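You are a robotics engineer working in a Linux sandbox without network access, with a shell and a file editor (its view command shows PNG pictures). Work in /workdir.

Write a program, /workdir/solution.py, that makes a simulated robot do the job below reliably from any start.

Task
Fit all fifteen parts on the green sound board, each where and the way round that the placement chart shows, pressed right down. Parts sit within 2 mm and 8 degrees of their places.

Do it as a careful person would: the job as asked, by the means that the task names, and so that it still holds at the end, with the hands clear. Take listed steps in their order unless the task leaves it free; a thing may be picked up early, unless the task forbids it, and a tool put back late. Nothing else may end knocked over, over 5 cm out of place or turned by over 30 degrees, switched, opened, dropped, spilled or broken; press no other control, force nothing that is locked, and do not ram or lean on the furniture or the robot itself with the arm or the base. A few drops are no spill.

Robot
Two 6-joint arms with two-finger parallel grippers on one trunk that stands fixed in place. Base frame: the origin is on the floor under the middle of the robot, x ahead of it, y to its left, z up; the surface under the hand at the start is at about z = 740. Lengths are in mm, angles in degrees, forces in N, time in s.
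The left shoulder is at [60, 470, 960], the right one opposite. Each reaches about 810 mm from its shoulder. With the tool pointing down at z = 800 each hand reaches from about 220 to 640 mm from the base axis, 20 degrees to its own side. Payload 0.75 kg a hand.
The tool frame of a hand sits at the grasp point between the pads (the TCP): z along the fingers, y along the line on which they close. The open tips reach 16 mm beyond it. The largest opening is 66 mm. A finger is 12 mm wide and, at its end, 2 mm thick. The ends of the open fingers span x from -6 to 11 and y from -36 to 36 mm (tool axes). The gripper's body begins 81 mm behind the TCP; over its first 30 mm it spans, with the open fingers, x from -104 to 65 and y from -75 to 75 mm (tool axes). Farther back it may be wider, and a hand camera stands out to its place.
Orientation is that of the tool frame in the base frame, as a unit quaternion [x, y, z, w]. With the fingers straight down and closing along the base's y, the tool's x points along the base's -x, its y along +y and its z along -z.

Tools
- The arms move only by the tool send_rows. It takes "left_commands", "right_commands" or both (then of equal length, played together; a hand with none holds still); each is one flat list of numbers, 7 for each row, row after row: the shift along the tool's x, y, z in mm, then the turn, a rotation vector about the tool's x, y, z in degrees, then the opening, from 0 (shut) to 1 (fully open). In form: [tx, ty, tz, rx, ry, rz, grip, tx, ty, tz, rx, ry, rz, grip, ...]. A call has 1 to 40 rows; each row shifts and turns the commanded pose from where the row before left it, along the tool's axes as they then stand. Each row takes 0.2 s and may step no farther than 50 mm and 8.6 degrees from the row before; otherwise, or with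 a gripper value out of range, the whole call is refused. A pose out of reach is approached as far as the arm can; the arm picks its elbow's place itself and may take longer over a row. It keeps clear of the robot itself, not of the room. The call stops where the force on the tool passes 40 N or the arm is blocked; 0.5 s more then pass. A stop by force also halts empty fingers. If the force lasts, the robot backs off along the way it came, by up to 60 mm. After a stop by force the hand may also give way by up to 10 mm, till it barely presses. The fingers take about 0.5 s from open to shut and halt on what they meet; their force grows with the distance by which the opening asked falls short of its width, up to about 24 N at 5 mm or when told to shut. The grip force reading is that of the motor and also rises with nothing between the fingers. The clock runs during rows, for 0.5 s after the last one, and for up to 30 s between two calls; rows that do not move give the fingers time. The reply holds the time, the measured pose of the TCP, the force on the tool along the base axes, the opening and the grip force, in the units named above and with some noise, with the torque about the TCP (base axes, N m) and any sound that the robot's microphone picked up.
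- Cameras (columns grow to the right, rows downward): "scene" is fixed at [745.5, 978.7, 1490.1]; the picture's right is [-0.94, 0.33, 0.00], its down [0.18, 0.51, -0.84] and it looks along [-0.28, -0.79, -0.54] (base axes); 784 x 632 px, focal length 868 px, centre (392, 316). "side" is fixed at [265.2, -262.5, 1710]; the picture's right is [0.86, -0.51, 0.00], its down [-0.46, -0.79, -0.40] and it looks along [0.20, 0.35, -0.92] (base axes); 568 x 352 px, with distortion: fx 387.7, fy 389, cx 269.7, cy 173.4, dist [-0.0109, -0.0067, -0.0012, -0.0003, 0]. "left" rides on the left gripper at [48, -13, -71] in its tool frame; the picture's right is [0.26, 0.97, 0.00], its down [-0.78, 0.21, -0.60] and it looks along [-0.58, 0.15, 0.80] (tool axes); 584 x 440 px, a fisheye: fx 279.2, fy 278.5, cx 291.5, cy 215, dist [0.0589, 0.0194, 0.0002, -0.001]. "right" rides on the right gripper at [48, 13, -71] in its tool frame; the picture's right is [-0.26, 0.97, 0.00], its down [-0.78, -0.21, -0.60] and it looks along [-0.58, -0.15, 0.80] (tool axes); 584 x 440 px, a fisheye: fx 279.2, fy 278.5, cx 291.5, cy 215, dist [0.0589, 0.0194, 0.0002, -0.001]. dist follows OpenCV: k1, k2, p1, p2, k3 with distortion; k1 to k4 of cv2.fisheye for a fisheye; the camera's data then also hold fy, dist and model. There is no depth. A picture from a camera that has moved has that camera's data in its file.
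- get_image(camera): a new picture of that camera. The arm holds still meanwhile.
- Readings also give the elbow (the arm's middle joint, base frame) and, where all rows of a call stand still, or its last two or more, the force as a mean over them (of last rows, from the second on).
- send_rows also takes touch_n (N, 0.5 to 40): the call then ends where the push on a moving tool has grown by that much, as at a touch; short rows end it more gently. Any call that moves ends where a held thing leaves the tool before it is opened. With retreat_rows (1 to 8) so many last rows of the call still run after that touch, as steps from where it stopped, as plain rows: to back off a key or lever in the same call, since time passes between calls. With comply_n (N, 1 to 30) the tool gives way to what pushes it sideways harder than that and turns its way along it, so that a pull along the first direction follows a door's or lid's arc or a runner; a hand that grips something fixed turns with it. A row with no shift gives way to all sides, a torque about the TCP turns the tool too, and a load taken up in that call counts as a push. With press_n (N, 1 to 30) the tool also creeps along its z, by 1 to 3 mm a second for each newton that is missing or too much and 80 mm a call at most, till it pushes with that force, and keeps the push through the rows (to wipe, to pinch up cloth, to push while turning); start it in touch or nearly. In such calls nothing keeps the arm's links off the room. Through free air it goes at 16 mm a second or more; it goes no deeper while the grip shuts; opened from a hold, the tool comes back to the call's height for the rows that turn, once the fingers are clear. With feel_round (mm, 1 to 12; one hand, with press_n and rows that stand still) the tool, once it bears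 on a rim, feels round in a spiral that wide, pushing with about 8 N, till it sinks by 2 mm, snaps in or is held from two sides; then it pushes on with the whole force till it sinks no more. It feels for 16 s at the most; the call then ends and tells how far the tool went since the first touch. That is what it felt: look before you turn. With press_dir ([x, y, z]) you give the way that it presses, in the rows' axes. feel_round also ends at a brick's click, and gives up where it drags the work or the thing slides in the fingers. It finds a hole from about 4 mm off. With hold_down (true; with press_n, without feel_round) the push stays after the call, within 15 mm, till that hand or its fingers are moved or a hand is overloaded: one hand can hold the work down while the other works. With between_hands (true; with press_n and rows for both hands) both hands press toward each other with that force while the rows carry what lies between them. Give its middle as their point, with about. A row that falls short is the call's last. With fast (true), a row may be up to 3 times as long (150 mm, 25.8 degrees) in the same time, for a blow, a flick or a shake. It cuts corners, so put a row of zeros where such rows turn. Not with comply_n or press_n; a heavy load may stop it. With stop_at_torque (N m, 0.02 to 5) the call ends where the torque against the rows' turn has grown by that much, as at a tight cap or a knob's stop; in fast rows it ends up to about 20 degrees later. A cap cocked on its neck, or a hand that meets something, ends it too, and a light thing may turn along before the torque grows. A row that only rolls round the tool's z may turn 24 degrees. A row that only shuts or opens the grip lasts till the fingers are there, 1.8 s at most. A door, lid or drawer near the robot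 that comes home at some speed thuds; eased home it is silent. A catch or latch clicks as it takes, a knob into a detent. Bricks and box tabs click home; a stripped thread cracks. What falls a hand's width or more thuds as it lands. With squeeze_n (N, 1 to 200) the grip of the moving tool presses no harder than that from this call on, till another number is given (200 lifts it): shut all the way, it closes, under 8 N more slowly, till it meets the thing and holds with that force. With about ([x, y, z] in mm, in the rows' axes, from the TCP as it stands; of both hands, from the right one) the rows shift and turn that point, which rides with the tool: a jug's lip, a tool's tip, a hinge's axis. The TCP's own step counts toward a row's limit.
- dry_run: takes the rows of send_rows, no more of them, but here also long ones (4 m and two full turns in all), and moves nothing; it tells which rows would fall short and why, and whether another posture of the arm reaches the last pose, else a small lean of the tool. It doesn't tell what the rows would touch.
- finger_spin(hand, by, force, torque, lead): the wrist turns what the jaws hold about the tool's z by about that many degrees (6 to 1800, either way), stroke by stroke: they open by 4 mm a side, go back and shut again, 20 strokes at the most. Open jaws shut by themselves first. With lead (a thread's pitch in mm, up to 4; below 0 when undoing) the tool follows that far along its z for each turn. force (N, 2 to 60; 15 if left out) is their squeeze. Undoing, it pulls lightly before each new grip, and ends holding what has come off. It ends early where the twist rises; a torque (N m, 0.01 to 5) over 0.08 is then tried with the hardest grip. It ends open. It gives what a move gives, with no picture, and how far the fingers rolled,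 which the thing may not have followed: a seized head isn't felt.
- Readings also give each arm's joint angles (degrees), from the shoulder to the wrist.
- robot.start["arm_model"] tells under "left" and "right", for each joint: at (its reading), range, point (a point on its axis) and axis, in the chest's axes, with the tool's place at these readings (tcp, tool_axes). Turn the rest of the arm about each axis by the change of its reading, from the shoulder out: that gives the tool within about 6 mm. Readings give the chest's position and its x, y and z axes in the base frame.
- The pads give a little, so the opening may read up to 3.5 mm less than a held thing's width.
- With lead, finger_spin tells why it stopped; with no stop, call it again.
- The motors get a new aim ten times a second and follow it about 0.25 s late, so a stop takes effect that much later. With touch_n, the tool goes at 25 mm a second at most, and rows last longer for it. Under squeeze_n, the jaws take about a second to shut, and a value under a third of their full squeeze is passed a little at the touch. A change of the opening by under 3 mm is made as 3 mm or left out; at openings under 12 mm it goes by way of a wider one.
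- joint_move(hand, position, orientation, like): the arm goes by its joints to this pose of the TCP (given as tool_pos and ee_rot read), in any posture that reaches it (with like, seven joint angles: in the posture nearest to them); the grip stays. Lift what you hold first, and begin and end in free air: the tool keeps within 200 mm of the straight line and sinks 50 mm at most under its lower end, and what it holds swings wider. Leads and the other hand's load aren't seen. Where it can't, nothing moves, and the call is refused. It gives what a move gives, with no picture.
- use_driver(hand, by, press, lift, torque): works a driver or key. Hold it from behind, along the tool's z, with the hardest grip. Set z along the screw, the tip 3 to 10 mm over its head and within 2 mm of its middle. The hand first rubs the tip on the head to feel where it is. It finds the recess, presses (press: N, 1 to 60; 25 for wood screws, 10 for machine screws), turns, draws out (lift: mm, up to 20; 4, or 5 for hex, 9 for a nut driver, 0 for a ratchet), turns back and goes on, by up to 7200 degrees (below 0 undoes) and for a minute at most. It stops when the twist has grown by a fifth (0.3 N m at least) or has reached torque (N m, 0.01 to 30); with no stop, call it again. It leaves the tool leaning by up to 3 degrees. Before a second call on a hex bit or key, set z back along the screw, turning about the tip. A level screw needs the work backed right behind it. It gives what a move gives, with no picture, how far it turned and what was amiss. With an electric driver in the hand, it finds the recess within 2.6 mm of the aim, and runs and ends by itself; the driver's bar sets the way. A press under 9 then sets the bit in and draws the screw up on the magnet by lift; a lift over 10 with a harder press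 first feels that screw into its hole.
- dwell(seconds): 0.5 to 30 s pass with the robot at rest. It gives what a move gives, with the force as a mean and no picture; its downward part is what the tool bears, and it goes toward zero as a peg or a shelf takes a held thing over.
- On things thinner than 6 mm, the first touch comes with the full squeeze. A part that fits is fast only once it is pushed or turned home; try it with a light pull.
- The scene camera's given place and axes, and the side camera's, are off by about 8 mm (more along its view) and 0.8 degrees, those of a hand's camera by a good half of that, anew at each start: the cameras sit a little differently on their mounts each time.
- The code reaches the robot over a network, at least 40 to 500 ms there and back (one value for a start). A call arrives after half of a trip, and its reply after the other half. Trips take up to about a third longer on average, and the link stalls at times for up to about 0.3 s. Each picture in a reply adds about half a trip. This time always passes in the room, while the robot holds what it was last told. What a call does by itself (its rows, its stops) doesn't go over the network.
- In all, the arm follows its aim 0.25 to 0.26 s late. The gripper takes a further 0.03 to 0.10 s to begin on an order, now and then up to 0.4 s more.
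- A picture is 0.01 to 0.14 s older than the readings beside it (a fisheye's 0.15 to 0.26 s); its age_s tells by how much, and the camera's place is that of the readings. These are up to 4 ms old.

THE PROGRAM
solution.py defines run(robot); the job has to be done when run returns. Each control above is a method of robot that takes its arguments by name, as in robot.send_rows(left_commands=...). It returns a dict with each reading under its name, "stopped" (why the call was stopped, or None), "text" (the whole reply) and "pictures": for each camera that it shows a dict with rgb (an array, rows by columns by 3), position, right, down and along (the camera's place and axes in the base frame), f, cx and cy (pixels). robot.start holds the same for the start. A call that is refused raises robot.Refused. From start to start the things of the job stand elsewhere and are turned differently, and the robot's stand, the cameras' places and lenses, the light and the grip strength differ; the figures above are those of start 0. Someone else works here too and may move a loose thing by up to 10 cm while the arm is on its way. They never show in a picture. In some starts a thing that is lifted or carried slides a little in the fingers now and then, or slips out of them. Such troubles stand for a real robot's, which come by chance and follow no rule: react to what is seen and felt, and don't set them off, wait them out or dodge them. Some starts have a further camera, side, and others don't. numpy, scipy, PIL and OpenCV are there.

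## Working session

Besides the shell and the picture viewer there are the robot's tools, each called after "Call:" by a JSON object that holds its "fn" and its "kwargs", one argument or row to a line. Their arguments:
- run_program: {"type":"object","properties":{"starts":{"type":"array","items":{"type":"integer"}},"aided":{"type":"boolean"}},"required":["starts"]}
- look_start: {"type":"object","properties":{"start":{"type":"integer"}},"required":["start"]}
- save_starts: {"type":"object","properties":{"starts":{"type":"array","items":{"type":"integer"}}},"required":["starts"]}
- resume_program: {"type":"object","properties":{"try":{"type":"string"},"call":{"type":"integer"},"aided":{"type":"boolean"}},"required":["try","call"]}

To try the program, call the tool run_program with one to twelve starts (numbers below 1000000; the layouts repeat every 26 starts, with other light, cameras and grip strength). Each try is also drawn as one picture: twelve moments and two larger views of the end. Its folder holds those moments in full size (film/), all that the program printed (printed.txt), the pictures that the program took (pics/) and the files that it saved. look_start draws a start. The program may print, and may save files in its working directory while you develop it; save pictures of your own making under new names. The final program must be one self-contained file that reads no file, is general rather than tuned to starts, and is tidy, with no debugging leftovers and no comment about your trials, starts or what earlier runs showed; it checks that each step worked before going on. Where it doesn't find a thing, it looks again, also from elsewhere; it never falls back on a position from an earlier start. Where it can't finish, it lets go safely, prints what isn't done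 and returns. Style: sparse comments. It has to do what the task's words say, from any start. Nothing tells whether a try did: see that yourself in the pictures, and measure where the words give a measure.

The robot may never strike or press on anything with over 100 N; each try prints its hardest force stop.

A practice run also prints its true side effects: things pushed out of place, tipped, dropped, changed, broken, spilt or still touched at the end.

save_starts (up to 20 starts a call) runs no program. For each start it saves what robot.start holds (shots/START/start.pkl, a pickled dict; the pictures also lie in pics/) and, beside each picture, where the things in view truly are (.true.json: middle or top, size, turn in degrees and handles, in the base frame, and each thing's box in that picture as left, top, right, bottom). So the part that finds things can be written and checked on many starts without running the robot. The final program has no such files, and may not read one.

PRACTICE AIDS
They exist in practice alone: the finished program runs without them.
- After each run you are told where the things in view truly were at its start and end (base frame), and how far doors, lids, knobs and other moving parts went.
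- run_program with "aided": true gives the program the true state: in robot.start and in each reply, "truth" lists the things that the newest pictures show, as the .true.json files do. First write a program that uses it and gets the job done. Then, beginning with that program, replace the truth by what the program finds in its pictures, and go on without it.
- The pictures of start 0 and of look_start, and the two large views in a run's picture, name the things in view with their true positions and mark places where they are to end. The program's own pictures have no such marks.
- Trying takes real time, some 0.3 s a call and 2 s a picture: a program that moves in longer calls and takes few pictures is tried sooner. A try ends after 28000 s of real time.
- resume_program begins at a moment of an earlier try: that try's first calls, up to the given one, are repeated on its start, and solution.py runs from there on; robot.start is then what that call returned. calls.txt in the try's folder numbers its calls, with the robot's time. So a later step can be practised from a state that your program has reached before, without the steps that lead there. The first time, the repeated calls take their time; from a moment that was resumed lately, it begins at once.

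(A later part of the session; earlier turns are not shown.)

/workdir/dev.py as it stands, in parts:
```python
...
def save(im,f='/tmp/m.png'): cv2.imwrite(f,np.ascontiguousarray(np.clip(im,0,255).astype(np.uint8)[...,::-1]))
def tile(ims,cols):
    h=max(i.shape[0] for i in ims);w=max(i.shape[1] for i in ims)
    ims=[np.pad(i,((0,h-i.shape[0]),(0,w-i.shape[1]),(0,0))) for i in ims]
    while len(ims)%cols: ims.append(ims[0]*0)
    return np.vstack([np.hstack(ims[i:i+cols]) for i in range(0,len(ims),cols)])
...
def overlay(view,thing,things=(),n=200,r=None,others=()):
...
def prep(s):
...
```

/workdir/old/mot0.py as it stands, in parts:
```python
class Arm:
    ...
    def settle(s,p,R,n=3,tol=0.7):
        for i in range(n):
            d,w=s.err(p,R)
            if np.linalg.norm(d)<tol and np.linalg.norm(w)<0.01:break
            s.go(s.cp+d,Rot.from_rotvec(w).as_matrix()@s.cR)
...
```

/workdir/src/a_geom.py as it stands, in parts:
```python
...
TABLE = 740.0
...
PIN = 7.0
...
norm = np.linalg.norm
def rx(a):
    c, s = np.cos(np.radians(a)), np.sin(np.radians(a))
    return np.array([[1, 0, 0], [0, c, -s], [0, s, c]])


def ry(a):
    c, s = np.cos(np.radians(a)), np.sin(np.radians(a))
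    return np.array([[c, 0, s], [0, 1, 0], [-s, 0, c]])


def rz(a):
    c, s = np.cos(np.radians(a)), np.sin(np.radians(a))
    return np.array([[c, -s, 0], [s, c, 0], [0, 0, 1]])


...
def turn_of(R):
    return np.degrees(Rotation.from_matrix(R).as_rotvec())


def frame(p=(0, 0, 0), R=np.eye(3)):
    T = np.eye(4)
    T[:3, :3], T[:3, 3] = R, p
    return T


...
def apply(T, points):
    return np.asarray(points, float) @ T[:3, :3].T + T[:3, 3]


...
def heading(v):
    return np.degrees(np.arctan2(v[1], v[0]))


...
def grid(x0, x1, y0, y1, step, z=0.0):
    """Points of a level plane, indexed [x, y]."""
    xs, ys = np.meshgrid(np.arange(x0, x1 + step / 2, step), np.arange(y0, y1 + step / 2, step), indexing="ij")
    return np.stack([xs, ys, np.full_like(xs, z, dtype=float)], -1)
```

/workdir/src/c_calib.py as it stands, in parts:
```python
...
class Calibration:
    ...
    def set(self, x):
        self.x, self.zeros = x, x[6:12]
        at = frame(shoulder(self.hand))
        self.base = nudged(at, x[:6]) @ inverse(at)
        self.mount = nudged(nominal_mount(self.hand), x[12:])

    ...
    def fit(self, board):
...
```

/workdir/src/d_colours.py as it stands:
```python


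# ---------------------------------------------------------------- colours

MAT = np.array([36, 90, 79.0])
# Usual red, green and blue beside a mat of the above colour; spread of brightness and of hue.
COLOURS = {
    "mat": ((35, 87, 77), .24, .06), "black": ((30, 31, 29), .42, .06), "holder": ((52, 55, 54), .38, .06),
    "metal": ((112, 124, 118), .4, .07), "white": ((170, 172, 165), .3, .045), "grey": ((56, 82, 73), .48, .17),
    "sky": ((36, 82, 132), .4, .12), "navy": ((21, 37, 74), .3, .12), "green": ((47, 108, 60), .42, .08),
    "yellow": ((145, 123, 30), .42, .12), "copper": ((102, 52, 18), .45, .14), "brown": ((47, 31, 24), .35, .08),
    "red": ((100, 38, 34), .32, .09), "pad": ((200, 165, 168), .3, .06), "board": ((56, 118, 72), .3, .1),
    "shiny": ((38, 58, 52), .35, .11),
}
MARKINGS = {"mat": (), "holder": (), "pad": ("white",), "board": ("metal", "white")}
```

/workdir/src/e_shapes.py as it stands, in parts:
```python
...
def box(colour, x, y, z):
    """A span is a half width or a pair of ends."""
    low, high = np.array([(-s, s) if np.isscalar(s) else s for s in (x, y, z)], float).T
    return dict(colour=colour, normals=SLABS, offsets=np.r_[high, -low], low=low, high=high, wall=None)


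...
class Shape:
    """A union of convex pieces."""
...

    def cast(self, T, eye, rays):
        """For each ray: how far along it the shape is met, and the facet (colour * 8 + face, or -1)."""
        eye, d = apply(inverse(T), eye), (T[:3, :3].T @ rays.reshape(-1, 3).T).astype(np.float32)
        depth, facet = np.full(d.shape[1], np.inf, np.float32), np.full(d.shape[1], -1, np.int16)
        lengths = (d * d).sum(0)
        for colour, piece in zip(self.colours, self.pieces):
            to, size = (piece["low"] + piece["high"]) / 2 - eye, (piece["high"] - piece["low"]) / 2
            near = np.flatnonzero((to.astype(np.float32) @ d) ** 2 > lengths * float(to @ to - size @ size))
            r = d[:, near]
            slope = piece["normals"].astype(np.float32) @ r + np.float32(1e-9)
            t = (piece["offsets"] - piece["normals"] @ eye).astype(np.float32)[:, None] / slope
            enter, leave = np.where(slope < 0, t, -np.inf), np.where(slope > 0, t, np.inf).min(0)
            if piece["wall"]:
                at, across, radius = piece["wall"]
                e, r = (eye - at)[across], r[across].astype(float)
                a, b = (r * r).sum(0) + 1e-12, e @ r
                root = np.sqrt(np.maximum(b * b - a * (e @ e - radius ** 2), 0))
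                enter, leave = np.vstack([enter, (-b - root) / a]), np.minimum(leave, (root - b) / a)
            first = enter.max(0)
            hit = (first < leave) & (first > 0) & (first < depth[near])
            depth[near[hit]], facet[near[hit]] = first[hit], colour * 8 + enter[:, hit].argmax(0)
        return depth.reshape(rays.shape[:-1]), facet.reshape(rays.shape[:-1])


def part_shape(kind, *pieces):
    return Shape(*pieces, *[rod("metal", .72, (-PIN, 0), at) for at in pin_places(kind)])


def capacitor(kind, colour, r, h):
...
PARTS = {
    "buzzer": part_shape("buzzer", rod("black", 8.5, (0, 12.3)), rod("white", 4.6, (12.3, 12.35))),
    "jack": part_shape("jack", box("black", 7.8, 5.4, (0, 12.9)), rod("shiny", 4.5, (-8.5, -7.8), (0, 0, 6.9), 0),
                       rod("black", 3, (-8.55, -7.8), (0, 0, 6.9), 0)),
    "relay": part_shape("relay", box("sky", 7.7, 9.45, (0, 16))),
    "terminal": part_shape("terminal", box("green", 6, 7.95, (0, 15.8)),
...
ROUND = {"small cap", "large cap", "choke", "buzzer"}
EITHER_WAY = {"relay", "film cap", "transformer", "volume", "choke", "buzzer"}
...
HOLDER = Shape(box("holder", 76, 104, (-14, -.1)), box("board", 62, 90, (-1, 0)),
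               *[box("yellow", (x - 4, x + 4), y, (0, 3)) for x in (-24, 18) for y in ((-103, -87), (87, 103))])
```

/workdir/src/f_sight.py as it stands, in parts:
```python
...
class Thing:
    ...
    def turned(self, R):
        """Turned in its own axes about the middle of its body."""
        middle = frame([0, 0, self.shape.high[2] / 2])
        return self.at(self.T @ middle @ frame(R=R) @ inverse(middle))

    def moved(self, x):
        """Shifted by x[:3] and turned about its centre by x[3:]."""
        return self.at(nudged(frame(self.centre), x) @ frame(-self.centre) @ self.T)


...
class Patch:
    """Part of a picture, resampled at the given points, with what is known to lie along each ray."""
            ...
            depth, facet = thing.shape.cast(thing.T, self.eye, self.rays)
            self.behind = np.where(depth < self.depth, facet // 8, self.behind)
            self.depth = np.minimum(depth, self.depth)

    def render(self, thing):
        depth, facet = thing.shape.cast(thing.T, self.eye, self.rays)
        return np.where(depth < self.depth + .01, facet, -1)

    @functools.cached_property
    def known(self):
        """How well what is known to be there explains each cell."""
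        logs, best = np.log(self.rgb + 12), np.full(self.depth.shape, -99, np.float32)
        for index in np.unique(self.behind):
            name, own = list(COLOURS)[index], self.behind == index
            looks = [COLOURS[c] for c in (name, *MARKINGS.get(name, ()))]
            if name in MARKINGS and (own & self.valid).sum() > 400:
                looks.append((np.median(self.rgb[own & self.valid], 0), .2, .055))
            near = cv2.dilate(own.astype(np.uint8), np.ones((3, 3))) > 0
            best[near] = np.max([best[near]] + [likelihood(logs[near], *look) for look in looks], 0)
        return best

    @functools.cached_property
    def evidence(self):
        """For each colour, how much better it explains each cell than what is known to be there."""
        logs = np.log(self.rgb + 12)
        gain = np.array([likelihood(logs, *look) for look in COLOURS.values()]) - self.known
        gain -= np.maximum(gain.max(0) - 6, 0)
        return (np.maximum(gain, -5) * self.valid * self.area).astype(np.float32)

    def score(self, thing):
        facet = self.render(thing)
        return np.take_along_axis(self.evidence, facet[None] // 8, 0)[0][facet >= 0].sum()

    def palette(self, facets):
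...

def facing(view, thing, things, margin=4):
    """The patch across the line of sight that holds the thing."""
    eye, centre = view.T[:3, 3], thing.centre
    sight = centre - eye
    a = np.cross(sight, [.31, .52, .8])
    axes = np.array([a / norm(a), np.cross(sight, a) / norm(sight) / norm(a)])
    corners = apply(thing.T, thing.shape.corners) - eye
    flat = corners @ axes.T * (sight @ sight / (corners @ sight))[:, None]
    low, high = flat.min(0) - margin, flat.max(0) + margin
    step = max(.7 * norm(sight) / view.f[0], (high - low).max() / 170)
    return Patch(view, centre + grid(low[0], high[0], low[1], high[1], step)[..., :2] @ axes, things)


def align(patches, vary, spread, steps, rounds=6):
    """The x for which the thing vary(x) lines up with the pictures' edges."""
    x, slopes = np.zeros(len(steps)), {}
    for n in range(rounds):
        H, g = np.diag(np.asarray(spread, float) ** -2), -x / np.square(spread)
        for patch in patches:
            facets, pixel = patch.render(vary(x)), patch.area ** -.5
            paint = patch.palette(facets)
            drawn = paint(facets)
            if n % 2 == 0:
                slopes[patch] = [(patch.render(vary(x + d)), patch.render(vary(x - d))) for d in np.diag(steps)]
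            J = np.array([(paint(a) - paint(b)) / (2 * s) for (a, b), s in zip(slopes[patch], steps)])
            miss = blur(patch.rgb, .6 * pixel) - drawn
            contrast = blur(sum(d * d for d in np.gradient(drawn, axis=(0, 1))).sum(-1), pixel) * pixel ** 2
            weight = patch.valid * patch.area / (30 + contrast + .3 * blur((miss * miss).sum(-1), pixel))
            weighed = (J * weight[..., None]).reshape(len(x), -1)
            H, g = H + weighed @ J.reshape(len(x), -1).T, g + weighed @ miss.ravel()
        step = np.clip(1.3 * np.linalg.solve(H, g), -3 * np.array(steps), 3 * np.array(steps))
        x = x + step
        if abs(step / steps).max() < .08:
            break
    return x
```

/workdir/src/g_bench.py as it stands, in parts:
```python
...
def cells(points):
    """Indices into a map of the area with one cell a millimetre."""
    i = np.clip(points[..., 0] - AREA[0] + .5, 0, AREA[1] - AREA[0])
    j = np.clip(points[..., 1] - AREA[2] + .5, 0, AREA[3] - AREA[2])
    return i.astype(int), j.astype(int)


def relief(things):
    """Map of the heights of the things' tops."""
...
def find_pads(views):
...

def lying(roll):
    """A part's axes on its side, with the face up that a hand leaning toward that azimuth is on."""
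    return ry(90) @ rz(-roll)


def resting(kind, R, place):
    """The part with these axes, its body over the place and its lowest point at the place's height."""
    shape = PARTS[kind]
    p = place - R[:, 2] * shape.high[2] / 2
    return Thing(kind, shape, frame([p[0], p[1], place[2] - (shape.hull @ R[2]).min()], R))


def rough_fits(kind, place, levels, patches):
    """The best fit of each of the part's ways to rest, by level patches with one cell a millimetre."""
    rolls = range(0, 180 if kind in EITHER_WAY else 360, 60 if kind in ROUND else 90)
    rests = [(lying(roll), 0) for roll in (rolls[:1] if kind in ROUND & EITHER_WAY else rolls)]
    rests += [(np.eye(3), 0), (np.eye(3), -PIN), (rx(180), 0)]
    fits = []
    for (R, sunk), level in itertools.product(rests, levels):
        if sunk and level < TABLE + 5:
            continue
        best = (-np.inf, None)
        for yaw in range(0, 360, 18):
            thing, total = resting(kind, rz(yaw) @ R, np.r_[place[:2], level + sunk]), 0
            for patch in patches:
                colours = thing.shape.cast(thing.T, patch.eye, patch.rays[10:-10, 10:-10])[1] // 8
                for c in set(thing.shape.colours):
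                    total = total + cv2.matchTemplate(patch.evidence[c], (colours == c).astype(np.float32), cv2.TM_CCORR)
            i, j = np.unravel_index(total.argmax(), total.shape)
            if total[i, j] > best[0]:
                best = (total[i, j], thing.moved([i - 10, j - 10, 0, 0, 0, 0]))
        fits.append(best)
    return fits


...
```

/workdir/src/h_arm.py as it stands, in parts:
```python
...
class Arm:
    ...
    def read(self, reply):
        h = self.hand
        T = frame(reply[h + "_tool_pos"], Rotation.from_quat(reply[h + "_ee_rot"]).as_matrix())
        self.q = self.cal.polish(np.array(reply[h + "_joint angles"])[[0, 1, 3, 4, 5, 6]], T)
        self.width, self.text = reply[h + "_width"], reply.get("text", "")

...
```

View /tmp/m.png

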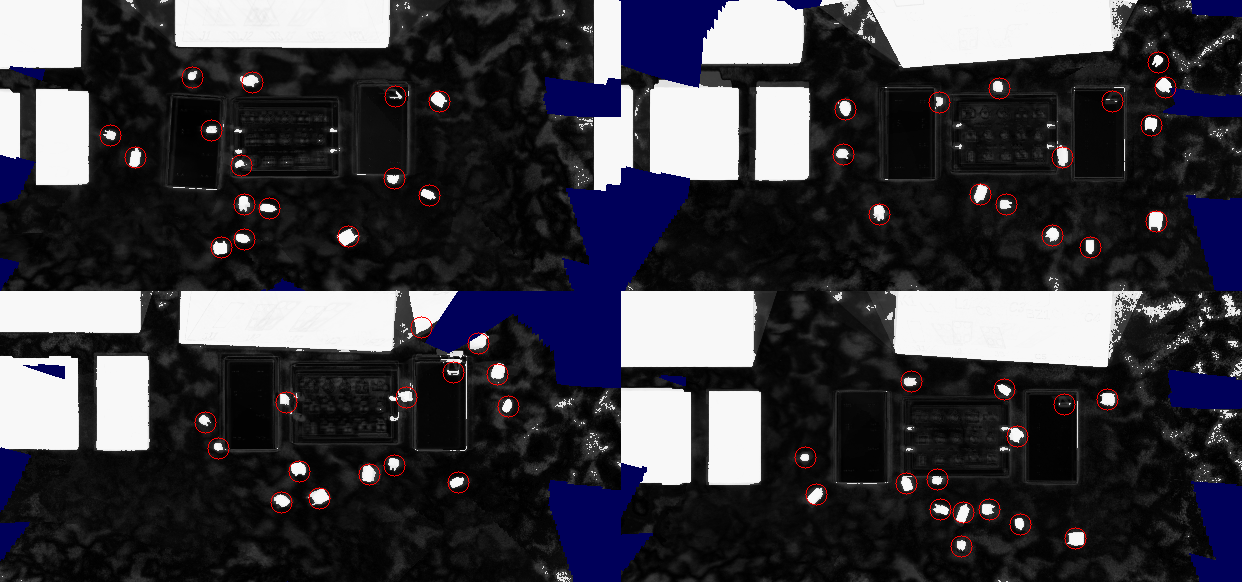

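```bash
cd /workdir && python - <<'EOF'
s=open('src/e_shapes.py').read()
a=s.index('    def cast(self');b=s.index('def part_shape')
s=s[:a]+'''    def cast(self, T, eye, rays):
        """For each frame and ray: how far along it the shape is met, and the facet (colour * 8 + face, or -1)."""
        shape, T = T.shape[:-2] + rays.shape[:-1], T.reshape(-1, 4, 4)
        back, rays = T[:, :3, :3].swapaxes(1, 2).astype(np.float32), rays.reshape(-1, 3).T.astype(np.float32)
        eyes, ways, lengths = np.einsum("nij,nj->ni", back, eye - T[:, :3, 3]), back @ rays, (rays * rays).sum(0)
        d = np.hstack(ways)
        depth, facet = np.full(d.shape[1], np.inf, np.float32), np.full(d.shape[1], -1, np.int16)
        for colour, piece in zip(self.colours, self.pieces):
            to, size = (piece["low"] + piece["high"]) / 2 - eyes, (piece["high"] - piece["low"]) / 2
            beyond = ((to * to).sum(1, keepdims=True) - size @ size).astype(np.float32)
            near = np.flatnonzero((to[:, None].astype(np.float32) @ ways)[:, 0] ** 2 > lengths * beyond)
            r, owner = d[:, near], near // len(lengths) if len(T) > 1 else [0]
            slope = piece["normals"].astype(np.float32) @ r + np.float32(1e-9)
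            t = (piece["offsets"] - eyes @ piece["normals"].T).astype(np.float32).T[:, owner] / slope
            enter, leave = np.where(slope < 0, t, -np.inf), np.where(slope > 0, t, np.inf).min(0)
            if piece["wall"]:
                at, across, radius = piece["wall"]
                e, r = (eyes - at).T[across][:, owner], r[across].astype(float)
                a, b = (r * r).sum(0) + 1e-12, (e * r).sum(0)
                root = np.sqrt(np.maximum(b * b - a * ((e * e).sum(0) - radius ** 2), 0))
                enter, leave = np.vstack([enter, (-b - root) / a]), np.minimum(leave, (root - b) / a)
            first = enter.max(0)
            hit = (first < leave) & (first > 0) & (first < depth[near])
            depth[near[hit]], facet[near[hit]] = first[hit], colour * 8 + enter[:, hit].argmax(0)
        return depth.reshape(shape), facet.reshape(shape)


'''+s[b:]
open('src/e_shapes.py','w').write(s)

s=open('src/g_bench.py').read()
a=s.index('def rough_fits')
s=s[:a]+'''def rough_fits(place, levels, views, things, kinds):
    """The best fit near the place for each way that each kind can rest, the best first."""
    step, reach = 1.5, 7
    points = grid(-33, 33, -33, 33, step) + np.r_[place[:2], np.mean(levels) + 8]
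    patches, inner = [Patch(view, points, things) for view in views], len(points) - 2 * reach
    windows = [np.lib.stride_tricks.sliding_window_view(p.evidence, (inner, inner), (1, 2))
               .reshape(len(COLOURS), -1, inner * inner) for p in patches]
    fits = []
    for kind, level in itertools.product(kinds, levels):
        rolls = range(0, 180 if kind in EITHER_WAY else 360, 60 if kind in ROUND else 90)
        rests = [(lying(roll), 0) for roll in (rolls[:1] if kind in ROUND & EITHER_WAY else rolls)]
        for R, sunk in rests + [(rx(180), 0), (np.eye(3), PIN if level > TABLE + 5 else 0)]:
            tries = [resting(kind, rz(yaw) @ R, np.r_[place[:2], level - sunk]) for yaw in range(0, 360, 18)]
            frames, total = np.array([t.T for t in tries]), 0
            for patch, window in zip(patches, windows):
                depth, facet = PARTS[kind].cast(frames, patch.eye, patch.rays[reach:-reach, reach:-reach])
                colours = np.where(patch.eye[2] + depth * patch.rays[0, 0, 2] > level - 1, facet // 8, -1)
                for c in set(PARTS[kind].colours):
                    total = total + (colours == c).reshape(len(tries), -1).astype(np.float32) @ window[c].T
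            k, i, j = np.unravel_index(total.argmax(), (len(tries), 2 * reach + 1, 2 * reach + 1))
            fits.append((total.max(), tries[k].moved([(i - reach) * step, (j - reach) * step, 0, 0, 0, 0])))
    return sorted(fits, key=lambda fit: -fit[0])


def refined(thing, views, things, rounds=7):
    patches = [facing(view, thing, things, 5) for view in views]
    return thing.moved(align(patches, thing.moved, [3, 3, 3, 12, 12, 12], [.4, .4, .4, 2, 2, 2], rounds))


def same_pose(a, b):
    turns = [np.eye(3), rz(180)] if a.kind in EITHER_WAY else [np.eye(3)]
    return a.kind == b.kind and min(norm(turn_of(a.T[:3, :3].T @ b.T[:3, :3] @ R)) for R in turns) < 35


def look_alikes(thing):
    turns = list(Rotation.create_group("O").as_matrix())
    if thing.kind in ROUND:
        turns = [R @ rz(roll) for R in (np.eye(3), rx(180)) for roll in range(0, 360, 12)]
    return [t for t in map(thing.turned, turns) if apply(t.T, t.shape.hull)[:, 2].min() > TABLE - 4]


def recognise(candidates, views, things):
    """The part that explains the pictures best, its score and its lead over any different one."""
    around = Thing("", Shape(box("mat", 19, 19, 16)), frame(candidates[0].centre))
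    patches, rated = [facing(view, around, things) for view in views], []

    def rate(thing):
        return sum(patch.score(thing) for patch in patches), thing
    for candidate in candidates:
        thing = refined(candidate, views, things)
        rated += [rate(thing)] + [rate(t) for t in look_alikes(thing)]
    rated.sort(key=lambda r: -r[0])
    rival = next(t for _, t in rated if not same_pose(t, rated[0][1]))
    rated += [rate(refined(t, views, things, 4)) for t in (rated[0][1], rival)]
    score, best = max(rated, key=lambda r: r[0])
    rival_score, rival = max((r for r in rated if not same_pose(r[1], best)), key=lambda r: r[0])
    return best, score, score - rival_score, rival
'''
open('src/g_bench.py','w').write(s)
EOF
cat > t_id.py <<'EOF'
exec(open('/workdir/dev.py').read())
def face(t):
    u=t.T[2,:3];return f'tilt {np.degrees(np.arccos(u[2])):.0f} roll {heading(-u):.0f} yaw {heading(t.T[:3,2] if abs(u[2])<.8 else t.T[:3,0]):.0f}'
for s in map(int,sys.argv[1:]):
    L,V=prep(s);vs=[v for tag,v in V if tag=='survey']
    things=[Thing('holder',HOLDER,L['board'])]+find_pads(vs);H=relief(things)
    for k,p,t in L['parts']:
        vs=[v for tag,v in V if tag==(t['name'],tuple(t['centre']))]
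        if len(vs)<2: continue
        place=p+[3,-2,0];h=H[cells(grid(-4,4,-4,4,4)+place)];levels=[l for l in (740,752,754) if (abs(h-l)<1).any()]
        t0=time.time();f=rough_fits(place,levels,vs,things,list(PARTS));t1=time.time()
        c=[f[0][1]]+[x[1] for x in f if x[1].kind!=f[0][1].kind and x[0]>.8*f[0][0]][:1]
        b,sc,lead,r=recognise(c,vs,things)
        print(s,k,t['tilt'],t['yaw'],len(vs),'|',b.kind if b.kind!=k else '=',int(sc),int(lead),(b.centre-p).round(1),face(b),'| vs',r.kind if r.kind!=k else '=',face(r),round(t1-t0,1),round(time.time()-t1,1))
EOF
export OMP_NUM_THREADS=1; python t_id.py 13 > /tmp/a.txt & python t_id.py 22 > /tmp/b.txt; wait; cat /tmp/a.txt /tmp/b.txt
```

```text
13 buzzer 0 43.0 2 | = 13300 43 [-0.1  0.9  1.4] tilt 1 roll -150 yaw -64 | vs = tilt 1 roll 114 yaw 32 1.2 3.2
13 jack 116 155.0 2 | buzzer 5283 74 [ 0.4 -1.9 -0.7] tilt 92 roll -26 yaw 102 | vs buzzer tilt 92 roll -110 yaw 102 1.3 3.9
13 relay 90 129.0 2 | = 15770 762 [ 0.1  0.8 -0.1] tilt 89 roll -0 yaw 38 | vs = tilt 91 roll 0 yaw -142 1.3 1.2
13 terminal 90 -22.0 2 | = 11077 1187 [ 0.3  0.9 -0.2] tilt 91 roll 179 yaw -112 | vs = tilt 91 roll -179 yaw 158 1.1 2.1
13 terminal 0 87.0 2 | = 8566 389 [ 0.  -0.4  1.1] tilt 2 roll -18 yaw 177 | vs = tilt 2 roll 162 yaw -3 1.3 1.6
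13 film cap 90 -85.0 2 | = 18254 1290 [ 0.1 -0.1  0.5] tilt 91 roll -0 yaw -175 | vs = tilt 90 roll 0 yaw 5 1.3 1.3
13 choke 90 -108.0 2 | = 12177 496 [ 0.5 -0.   0.7] tilt 91 roll -91 yaw 72 | vs = tilt 90 roll -159 yaw 72 1.1 3.2
13 volume 94 90.0 2 | = 8579 792 [ 0.2  0.3 -0.3] tilt 94 roll 1 yaw 0 | vs = tilt 93 roll -86 yaw -0 1.3 2.6
13 transformer 90 142.0 2 | = 16093 6707 [ 0.  -0.5  0.7] tilt 90 roll 0 yaw 53 | vs = tilt 94 roll -5 yaw 139 1.3 2.7
13 small cap 90 -100.0 2 | = 12304 2405 [-0.2 -0.4  0.7] tilt 90 roll 92 yaw 80 | vs = tilt 91 roll 88 yaw -100 1.2 4.0
13 small cap 90 -116.0 2 | = 11297 1539 [ 0.4 -0.2  1. ] tilt 91 roll 91 yaw 64 | vs = tilt 90 roll 89 yaw -116 1.3 3.5
13 voice module 0 -91.0 2 | = 9937 5628 [-0.4  0.2  0.5] tilt 0 roll -61 yaw -0 | vs = tilt 3 roll -166 yaw 179 1.2 2.9
13 large cap 90 -10.0 2 | = 16882 1254 [ 0.7 -2.5 -1.1] tilt 90 roll 73 yaw 176 | vs = tilt 91 roll 108 yaw -4 1.4 6.1
13 large cap 0 172.0 2 | = 8387 2790 [0.3 1.  0.9] tilt 0 roll 118 yaw -98 | vs = tilt 179 roll 76 yaw 82 1.4 5.2
13 amplifier 105 -145.0 2 | = 20197 717 [-3.3  6.1 -2.2] tilt 84 roll 179 yaw -49 | vs = tilt 94 roll -2 yaw 133 1.3 2.9
22 buzzer 0 162.0 2 | = 8377 30 [0.6 0.1 1.2] tilt 1 roll -23 yaw -173 | vs = tilt 1 roll 90 yaw 48 1.3 3.0
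22 jack 90 144.0 2 | = 10303 57 [0.6 0.5 1.5] tilt 92 roll 90 yaw -36 | vs = tilt 92 roll -90 yaw -36 1.3 2.8
22 relay 90 46.0 2 | = 15650 786 [-0.2 -0.1 -0.4] tilt 89 roll -0 yaw -44 | vs = tilt 91 roll 0 yaw 136 1.2 1.5
22 terminal 90 157.0 2 | = 11821 938 [-0.9 -0.5 -0.4] tilt 91 roll -180 yaw 67 | vs = tilt 90 roll 179 yaw 157 1.2 2.0
22 terminal 90 175.0 2 | = 9788 1229 [-0.6  0.1  0.3] tilt 92 roll -180 yaw 86 | vs = tilt 90 roll 179 yaw -94 1.3 1.7
22 film cap 90 80.0 2 | = 17127 1026 [-0.2  0.2  1.7] tilt 91 roll 0 yaw -10 | vs = tilt 90 roll -0 yaw 170 1.3 1.3
22 choke 90 -170.0 2 | = 8719 309 [0.5 0.4 1.3] tilt 91 roll -91 yaw 9 | vs = tilt 92 roll -5 yaw 9 1.2 3.0
22 volume 94 105.0 2 | = 7345 812 [-0.2 -0.7  0.3] tilt 93 roll 1 yaw 15 | vs = tilt 93 roll -89 yaw 15 1.1 3.0
22 transformer 90 139.0 2 | = 17062 5563 [0.6 0.5 0.8] tilt 90 roll 1 yaw 49 | vs = tilt 93 roll -2 yaw 138 1.4 3.0
22 small cap 90 -162.0 2 | = 12415 1964 [-0.6 -0.2  0.3] tilt 91 roll 92 yaw 18 | vs = tilt 90 roll 88 yaw -162 1.4 2.9
22 small cap 90 -179.0 2 | = 10874 1370 [-0.5 -0.6  0.7] tilt 91 roll 90 yaw 1 | vs = tilt 90 roll 90 yaw -180 1.2 2.9
22 voice module 0 -90.0 2 | = 10513 3102 [ 0.  -0.1  1. ] tilt 0 roll 143 yaw -0 | vs = tilt 5 roll 175 yaw -180 1.2 2.4
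22 large cap 90 -174.0 2 | = 12244 3086 [-0.8 -3.  -0.6] tilt 94 roll 104 yaw 0 | vs = tilt 88 roll 69 yaw 179 1.3 5.0
22 large cap 90 158.0 2 | = 20449 3027 [-0.1  0.4  0.3] tilt 90 roll 87 yaw -22 | vs = tilt 89 roll 94 yaw 158 1.3 5.0
22 amplifier 105 83.0 2 | = 19183 357 [3.5 1.4 0.1] tilt 95 roll -1 yaw -87 | vs = tilt 90 roll -4 yaw 3 1.4 2.7
```

```bash
cd /workdir && cat > t_ov.py <<'EOF'
exec(open('/workdir/dev.py').read())
ims=[]
for s,kk,n in ((13,'amplifier',0),(22,'amplifier',0),(4,'amplifier',0),(13,'jack',0),(13,'large cap',0),(22,'large cap',0)):
    L,V=prep(s);vs=[v for tag,v in V if tag=='survey']
    things=[Thing('holder',HOLDER,L['board'])]+find_pads(vs);H=relief(things)
    k,p,t=[x for x in L['parts'] if x[0]==kk][n]
    vs=[v for tag,v in V if tag==(t['name'],tuple(t['centre']))]
    place=p+[3,-2,0];h=H[cells(grid(-4,4,-4,4,4)+place)];levels=[l for l in (740,752,754) if (abs(h-l)<1).any()]
    f=rough_fits(place,levels,vs,things,[kk]);b,sc,lead,r=recognise([f[0][1]],vs,things)
    ims+=[overlay(v,b,n=250,r=27) for v in vs[:2]]
save(tile(ims,4))
EOF
python t_ov.py
```

```text
(no output)
```

View /tmp/m.png

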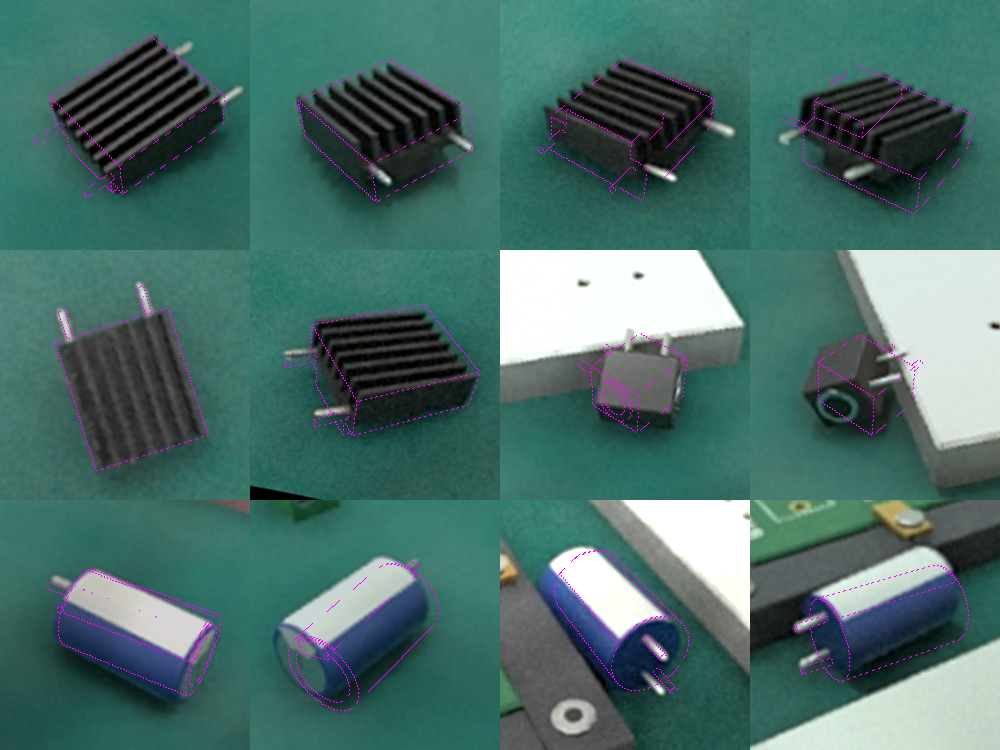

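```bash
cd /workdir && python - <<'EOF'
s=open('src/f_sight.py').read()
s=s.replace('''    def score(self, thing):
        facet = self.render(thing)
        return np.take_along_axis(self.evidence, facet[None] // 8, 0)[0][facet >= 0].sum()
''','''    def scores(self, shape, frames):
        depth, facet = shape.cast(frames, self.eye, self.rays)
        return (np.take_along_axis(self.evidence, facet // 8, 0) * (depth < self.depth + .01)).sum((1, 2))
''')
s=s.replace('def facing(view, thing, things, margin=4):','def facing(view, thing, things, margin=4, coarse=.7):')
s=s.replace('step = max(.7 * norm(sight)','step = max(coarse * norm(sight)')
s=s.replace('''def align(patches''','''def rate(patches, things):
    return sum(patch.scores(things[0].shape, np.array([t.T for t in things])) for patch in patches)


def climb(thing, patches, spread=(2, 2, 1.5, 12, 12, 9), rounds=9):
    """The thing moved, by a random search that narrows, to where its colours show best."""
    rng, mean, spread = np.random.default_rng(0), np.zeros(6), np.array(spread, float)
    for _ in range(rounds):
        tries = mean + np.vstack([np.zeros(6), rng.normal(size=(35, 6))]) * spread
        best = tries[np.argsort(-rate(patches, [thing.moved(x) for x in tries]))[:7]]
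        spread, mean = .6 * spread + .4 * np.sqrt(((best - mean) ** 2).mean(0)), best.mean(0)
    return thing.moved(mean)


def align(patches''')
open('src/f_sight.py','w').write(s)
s=open('src/g_bench.py').read()
s=s.replace('60 if kind in ROUND else 90','45 if kind in ROUND else 90')
s=s.replace('''        for R, sunk in rests + [(rx(180), 0)''','''        if len(levels) > 1 or kind == "amplifier":
            rests += [(ry(20) @ R, 0) for R, _ in rests if level == levels[0]]
        for R, sunk in rests + [(rx(180), 0)''')
a=s.index('def recognise')
s=s[:a]+'''def recognise(candidates, views, things):
    """The part that explains the pictures best, its score, and its lead over the next best, which is also given."""
    around = Thing("", Shape(rod("mat", 17, 17)), frame(candidates[0].centre))
    coarse, fine = ([facing(view, around, things, 2, size) for view in views] for size in (2.6, .9))
    climbed = [climb(thing, coarse) for thing in candidates]
    scores = np.array([rate(coarse, [thing])[0] for thing in climbed])
    rated, seen = [], []
    for k in np.argsort(-scores)[:3]:
        if scores[k] >= scores.max() - .15 * abs(scores.max()) and not any(same_pose(climbed[k], t) for t in seen):
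            seen.append(refined(climbed[k], views, things))
            alike = look_alikes(seen[-1]) + seen[-1:]
            alike = [alike[i] for i in np.argsort(-rate(coarse, alike))[:12]]
            rated += zip(rate(fine, alike), alike)
    for _ in range(2):
        score, best = max(rated, key=lambda r: r[0])
        rival_score, rival = max([r for r in rated if not same_pose(r[1], best)] + [(0, best)], key=lambda r: r[0])
        for thing in (best, rival):
            if not any(thing is t for t in seen):
                seen.append(refined(thing, views, things, 4))
                rated = [r for r in rated if r[1] is not thing] + [(rate(fine, seen[-1:])[0], seen[-1])]
    return best, score, score - rival_score, rival
'''
open('src/g_bench.py','w').write(s)
s=open('t_id.py').read()
s=s.replace("c=[f[0][1]]+[x[1] for x in f if x[1].kind!=f[0][1].kind and x[0]>.8*f[0][0]][:1]","c=[x[1] for x in f[:5] if x[0]>.7*f[0][0]]")
s=s.replace("        print(s,k","        if b.kind!=k or norm(b.centre-p)>1.8 or lead<500 or k in ('amplifier','large cap'): print(s,k")
open('t_id.py','w').write(s)
EOF
export OMP_NUM_THREADS=1; python t_id.py 13 4 > /tmp/a.txt & python t_id.py 22 9 2 > /tmp/b.txt; wait; cat /tmp/a.txt /tmp/b.txt
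```

```text
13 buzzer 0 43.0 2 | = 13264 43 [-0.1  0.9  1.4] tilt 1 roll -153 yaw -69 | vs = tilt 1 roll 108 yaw 33 1.9 4.8
13 jack 116 155.0 2 | buzzer 5397 5 [ 1.  -1.9 -2.3] tilt 78 roll -16 yaw 102 | vs buzzer tilt 78 roll 68 yaw 102 1.9 8.3
13 terminal 0 87.0 2 | = 8529 404 [ 0.  -0.4  1.1] tilt 2 roll -17 yaw 177 | vs = tilt 2 roll 161 yaw -3 1.9 5.3
13 choke 90 -108.0 2 | = 12116 122 [ 0.5 -0.   0.7] tilt 91 roll 91 yaw 73 | vs = tilt 91 roll -169 yaw 73 1.8 3.7
13 large cap 90 -10.0 2 | = 23215 2701 [-0.1  0.2  0.3] tilt 90 roll 90 yaw 170 | vs = tilt 91 roll 90 yaw -10 1.8 4.1
13 large cap 0 172.0 2 | = 8308 866 [0.3 0.9 0.9] tilt 0 roll 110 yaw -98 | vs = tilt 178 roll -41 yaw 80 1.8 8.3
13 amplifier 105 -145.0 2 | = 21281 1464 [-0.4  0.7 -0.5] tilt 107 roll 179 yaw 125 | vs = tilt 102 roll -3 yaw 125 1.8 6.0
4 buzzer 0 -18.0 2 | = 14753 11 [-0.1 -0.1  0.5] tilt 1 roll -6 yaw 83 | vs = tilt 1 roll 30 yaw 47 1.7 4.4
4 jack 119 174.0 3 | = 4489 13 [-3.9 -0.4  1.3] tilt 145 roll -86 yaw 80 | vs = tilt 35 roll -94 yaw -100 2.3 9.1
22 buzzer 0 162.0 2 | = 8344 34 [0.6 0.  1.2] tilt 1 roll -57 yaw -169 | vs = tilt 1 roll -21 yaw 155 2.1 4.6
22 jack 90 144.0 2 | = 10273 72 [0.6 0.5 1.4] tilt 92 roll 90 yaw -36 | vs = tilt 92 roll -90 yaw -36 1.9 5.7
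22 choke 90 -170.0 2 | = 8736 255 [0.6 0.3 1.2] tilt 91 roll -91 yaw 10 | vs = tilt 91 roll 161 yaw 10 1.7 4.7
22 volume 94 105.0 2 | = 7099 333 [ 0.2 -3.4 -2.4] tilt 75 roll 104 yaw 33 | vs = tilt 89 roll -160 yaw 22 1.9 5.5
22 large cap 90 -174.0 2 | = 17638 3448 [-0.9 -0.3  0.5] tilt 91 roll 90 yaw 6 | vs = tilt 90 roll 90 yaw -174 1.8 3.9
22 large cap 90 158.0 2 | = 20290 2938 [-0.3  0.   0.4] tilt 90 roll 89 yaw -23 | vs = tilt 90 roll 90 yaw 158 1.8 3.3
22 amplifier 105 83.0 2 | = 22390 311 [ 6.6 -1.  -2.6] tilt 74 roll -176 yaw 175 | vs = tilt 107 roll 180 yaw -6 1.8 7.0
9 buzzer 0 47.0 3 | = 13968 45 [0.3 0.4 0.4] tilt 1 roll -8 yaw 147 | vs = tilt 1 roll -128 yaw -93 2.5 6.5
9 jack 90 6.0 2 | = 9282 298 [ 0.4 -0.2  0.5] tilt 92 roll 90 yaw -174 | vs = tilt 92 roll -89 yaw -173 1.7 5.3
9 terminal 90 140.0 3 | = 15286 1202 [ 0.9  1.5 -1.3] tilt 93 roll -178 yaw 52 | vs = tilt 91 roll -97 yaw 54 2.6 8.2Traceback (most recent call last):
  File "/workdir/t_id.py", line 13, in <module>
    b,sc,lead,r=recognise(c,vs,things)
                ~~~~~~~~~^^^^^^^^^^^^^
  File "/workdir/src/g_bench.py", line 141, in recognise
    around = Thing("", Shape(rod("mat", 17, 17)), frame(candidates[0].centre))
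                                                        ~~~~~~~~~~^^^
IndexError: list index out of range
Traceback (most recent call last):
  File "/workdir/t_id.py", line 13, in <module>
    b,sc,lead,r=recognise(c,vs,things)
                ~~~~~~~~~^^^^^^^^^^^^^
  File "/workdir/src/g_bench.py", line 141, in recognise
    around = Thing("", Shape(rod("mat", 17, 17)), frame(candidates[0].centre))
                                                        ~~~~~~~~~~^^^
IndexError: list index out of range
```

```bash
cd /workdir && python - <<'EOF'
s=open('src/f_sight.py').read()
a=s.index('def climb');b=s.index('def align(patches')
s=s[:a]+'''def climb(vary, patches, spread, rounds=8):
    """The thing vary(x) whose colours show best, by a random search that narrows."""
    rng, mean, spread = np.random.default_rng(0), np.zeros(len(spread)), np.array(spread, float)
    for _ in range(rounds):
        tries = mean + np.vstack([0 * mean, rng.normal(size=(29, len(mean)))]) * spread
        best = tries[np.argsort(-rate(patches, [vary(x) for x in tries]))[:6]]
        spread, mean = .6 * spread + .4 * np.sqrt(((best - mean) ** 2).mean(0)), best.mean(0)
    return vary(mean)


'''+s[b:]
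s=s.replace('''        return (np.maximum(gain, -5) * self.valid * self.area).astype(np.float32)''','''        gain = np.maximum(gain, -5) * np.array([1 + 2 * (c in ("metal", "shiny")) for c in COLOURS])[:, None, None]
        return (gain * self.valid * self.area).astype(np.float32)''')
open('src/f_sight.py','w').write(s)
s=open('src/d_colours.py').read()
s=s.replace('"shiny": ((38, 58, 52), .35, .11)','"shiny": ((42, 72, 67), .35, .1)')
open('src/d_colours.py','w').write(s)
s=open('src/g_bench.py').read()
a=s.index('def lying');b=s.index('def resting')
s=s[:a]+'''@functools.cache
def lying(kind, roll):
    """A part's axes on its side, with the face up that a hand leaning toward that azimuth is on."""
    shape = PARTS[kind]
    return max((ry(90 + tilt) @ rz(-roll) for tilt in range(-18, 19)),
               key=lambda R: ((shape.hull - Z * shape.high[2] / 2) @ R[2]).min())


'''+s[b:]
a=s.index('def rough_fits');b=s.index('    step, reach = 1.5')
s=s[:a]+'''def rough_fits(place, levels, beside_edge, views, things, kinds):
    """The best fit near the place for each way that each kind can rest, the best first."""
'''+s[b:]
s=s.replace('(lying(roll), 0)','(lying(kind, roll), 0)')
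s=s.replace('''        if len(levels) > 1 or kind == "amplifier":
            rests += [(ry(20) @ R, 0) for R, _ in rests if level == levels[0]]''','''        if beside_edge and level == levels[0]:
            rests += [(ry(24) @ R, 0) for R, _ in rests]''')
s=s.replace('''def recognise(candidates, views, things):''','''def settle(thing, patches, beside_edge):
    """The thing slid, turned and rolled as its support allows till its colours fit."""
    across = np.cross(Z, thing.T[:3, 2]) * beside_edge

    def vary(x):
        return thing.turned(rz(x[4] * (thing.kind in ROUND))).moved([*x[:3], *(x[3] * Z + x[5] * across)])
    return climb(vary, patches, [1.5, 1.5, .3 + beside_edge, 8, 20, 6])


def recognise(candidates, beside_edge, views, things):''')
s=s.replace('climbed = [climb(thing, coarse) for thing in candidates]','climbed = [settle(thing, coarse, beside_edge) for thing in candidates]')
s=s.replace('[3, 3, 3, 12, 12, 12]','[2, 2, 2, 5, 5, 5]')
open('src/g_bench.py','w').write(s)
s=open('t_id.py').read()
s=s.replace("t0=time.time();f=rough_fits(place,levels,vs,things,list(PARTS));t1=time.time()","edge=np.ptp(H[cells(grid(-20,20,-20,20,4)+place)])>5;t0=time.time();f=rough_fits(place,levels,edge,vs,things,list(PARTS));t1=time.time()\n        if f[0][0]<0: continue")
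s=s.replace("recognise(c,vs","recognise(c,edge,vs").replace(" or k in ('amplifier','large cap')"," or k in ('amplifier','jack')").replace("lead<500","(lead<500 and k!='buzzer')")
open('t_id.py','w').write(s)
EOF
export OMP_NUM_THREADS=1; python t_id.py 13 4 > /tmp/a.txt & python t_id.py 22 9 2 > /tmp/b.txt; wait; cat /tmp/a.txt /tmp/b.txt
```

```text
13 jack 116 155.0 2 | = 6273 118 [-2.3  1.5 -0.4] tilt 106 roll -89 yaw -1 | vs buzzer tilt 126 roll -7 yaw 48 1.9 5.7
13 terminal 0 87.0 2 | = 8514 414 [ 0.  -0.4  1.1] tilt 2 roll -18 yaw 177 | vs = tilt 2 roll 162 yaw -3 2.3 3.5
13 choke 90 -108.0 2 | = 13183 323 [ 0.5 -0.   0.7] tilt 91 roll -90 yaw 72 | vs = tilt 91 roll 12 yaw 73 1.3 2.8
13 amplifier 105 -145.0 2 | = 21936 2930 [-0.4  0.7 -0.5] tilt 106 roll 174 yaw 125 | vs = tilt 93 roll -2 yaw 133 1.5 4.8
4 jack 119 174.0 3 | = 5260 577 [-3.8 -0.2  0.4] tilt 127 roll -97 yaw -6 | vs = tilt 127 roll 83 yaw -6 2.9 6.2
4 amplifier 105 -3.0 3 | = 40984 732 [-0.3 -0.  -0.2] tilt 107 roll -180 yaw -93 | vs = tilt 99 roll -0 yaw -93 1.9 5.9
22 jack 90 144.0 2 | = 12339 168 [ 0.2 -0.1  1.4] tilt 92 roll -90 yaw -36 | vs = tilt 92 roll 90 yaw -36 1.4 3.1
22 amplifier 105 83.0 2 | = 23817 4452 [-0.1  0.  -0.6] tilt 107 roll 180 yaw -6 | vs = tilt 90 roll 167 yaw 82 1.3 2.9
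9 jack 90 6.0 2 | = 9888 146 [ 0.4 -0.3  0.5] tilt 92 roll 89 yaw -174 | vs = tilt 92 roll -89 yaw -172 1.5 4.7
9 terminal 90 140.0 3 | = 16128 2934 [ 1.   1.4 -1.3] tilt 92 roll -177 yaw 52 | vs = tilt 91 roll 179 yaw 141 2.0 4.8
9 small cap 90 -62.0 2 | = 12749 4064 [ 0.4 -0.7  1.7] tilt 91 roll 91 yaw 116 | vs = tilt 87 roll 89 yaw -65 1.5 2.9
9 amplifier 105 30.0 2 | = 27989 1989 [ 0.4  0.6 -1.1] tilt 107 roll -180 yaw -60 | vs = tilt 92 roll 2 yaw -68 1.3 5.1
2 terminal 90 -168.0 2 | = 12124 2457 [-0.8  2.  -0.7] tilt 91 roll -179 yaw 103 | vs = tilt 91 roll 1 yaw 103 1.3 2.5
2 terminal 90 68.0 2 | = 14082 2444 [-1.6  0.9 -0.4] tilt 91 roll -179 yaw -22 | vs = tilt 91 roll 1 yaw -22 1.3 1.3
2 film cap 90 81.0 2 | = 17317 2906 [-0.4 -2.2  0.8] tilt 91 roll -179 yaw -10 | vs = tilt 89 roll -1 yaw 170 1.4 2.3
```

```bash
cd /workdir && cat > t_ov.py <<'EOF'
exec(open('/workdir/dev.py').read())
ims=[]
for s,kk,n in ((13,'jack',0),(4,'jack',0),(22,'jack',0),(9,'jack',0)):
    L,V=prep(s);vs=[v for tag,v in V if tag=='survey']
    things=[Thing('holder',HOLDER,L['board'])]+find_pads(vs);H=relief(things)
    k,p,t=[x for x in L['parts'] if x[0]==kk][n]
    vs=[v for tag,v in V if tag==(t['name'],tuple(t['centre']))]
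    place=p+[3,-2,0];h=H[cells(grid(-4,4,-4,4,4)+place)];levels=[l for l in (740,752,754) if (abs(h-l)<1).any()]
    edge=np.ptp(H[cells(grid(-20,20,-20,20,4)+place)])>5
    f=rough_fits(place,levels,edge,vs,things,[kk]);b,sc,lead,r=recognise([x[1] for x in f[:5]],edge,vs,things)
    ims+=[overlay(v,b,n=230,r=20,others=things) for v in vs]
save(tile(ims,5))
EOF
python t_ov.py
```

```text
(no output)
```

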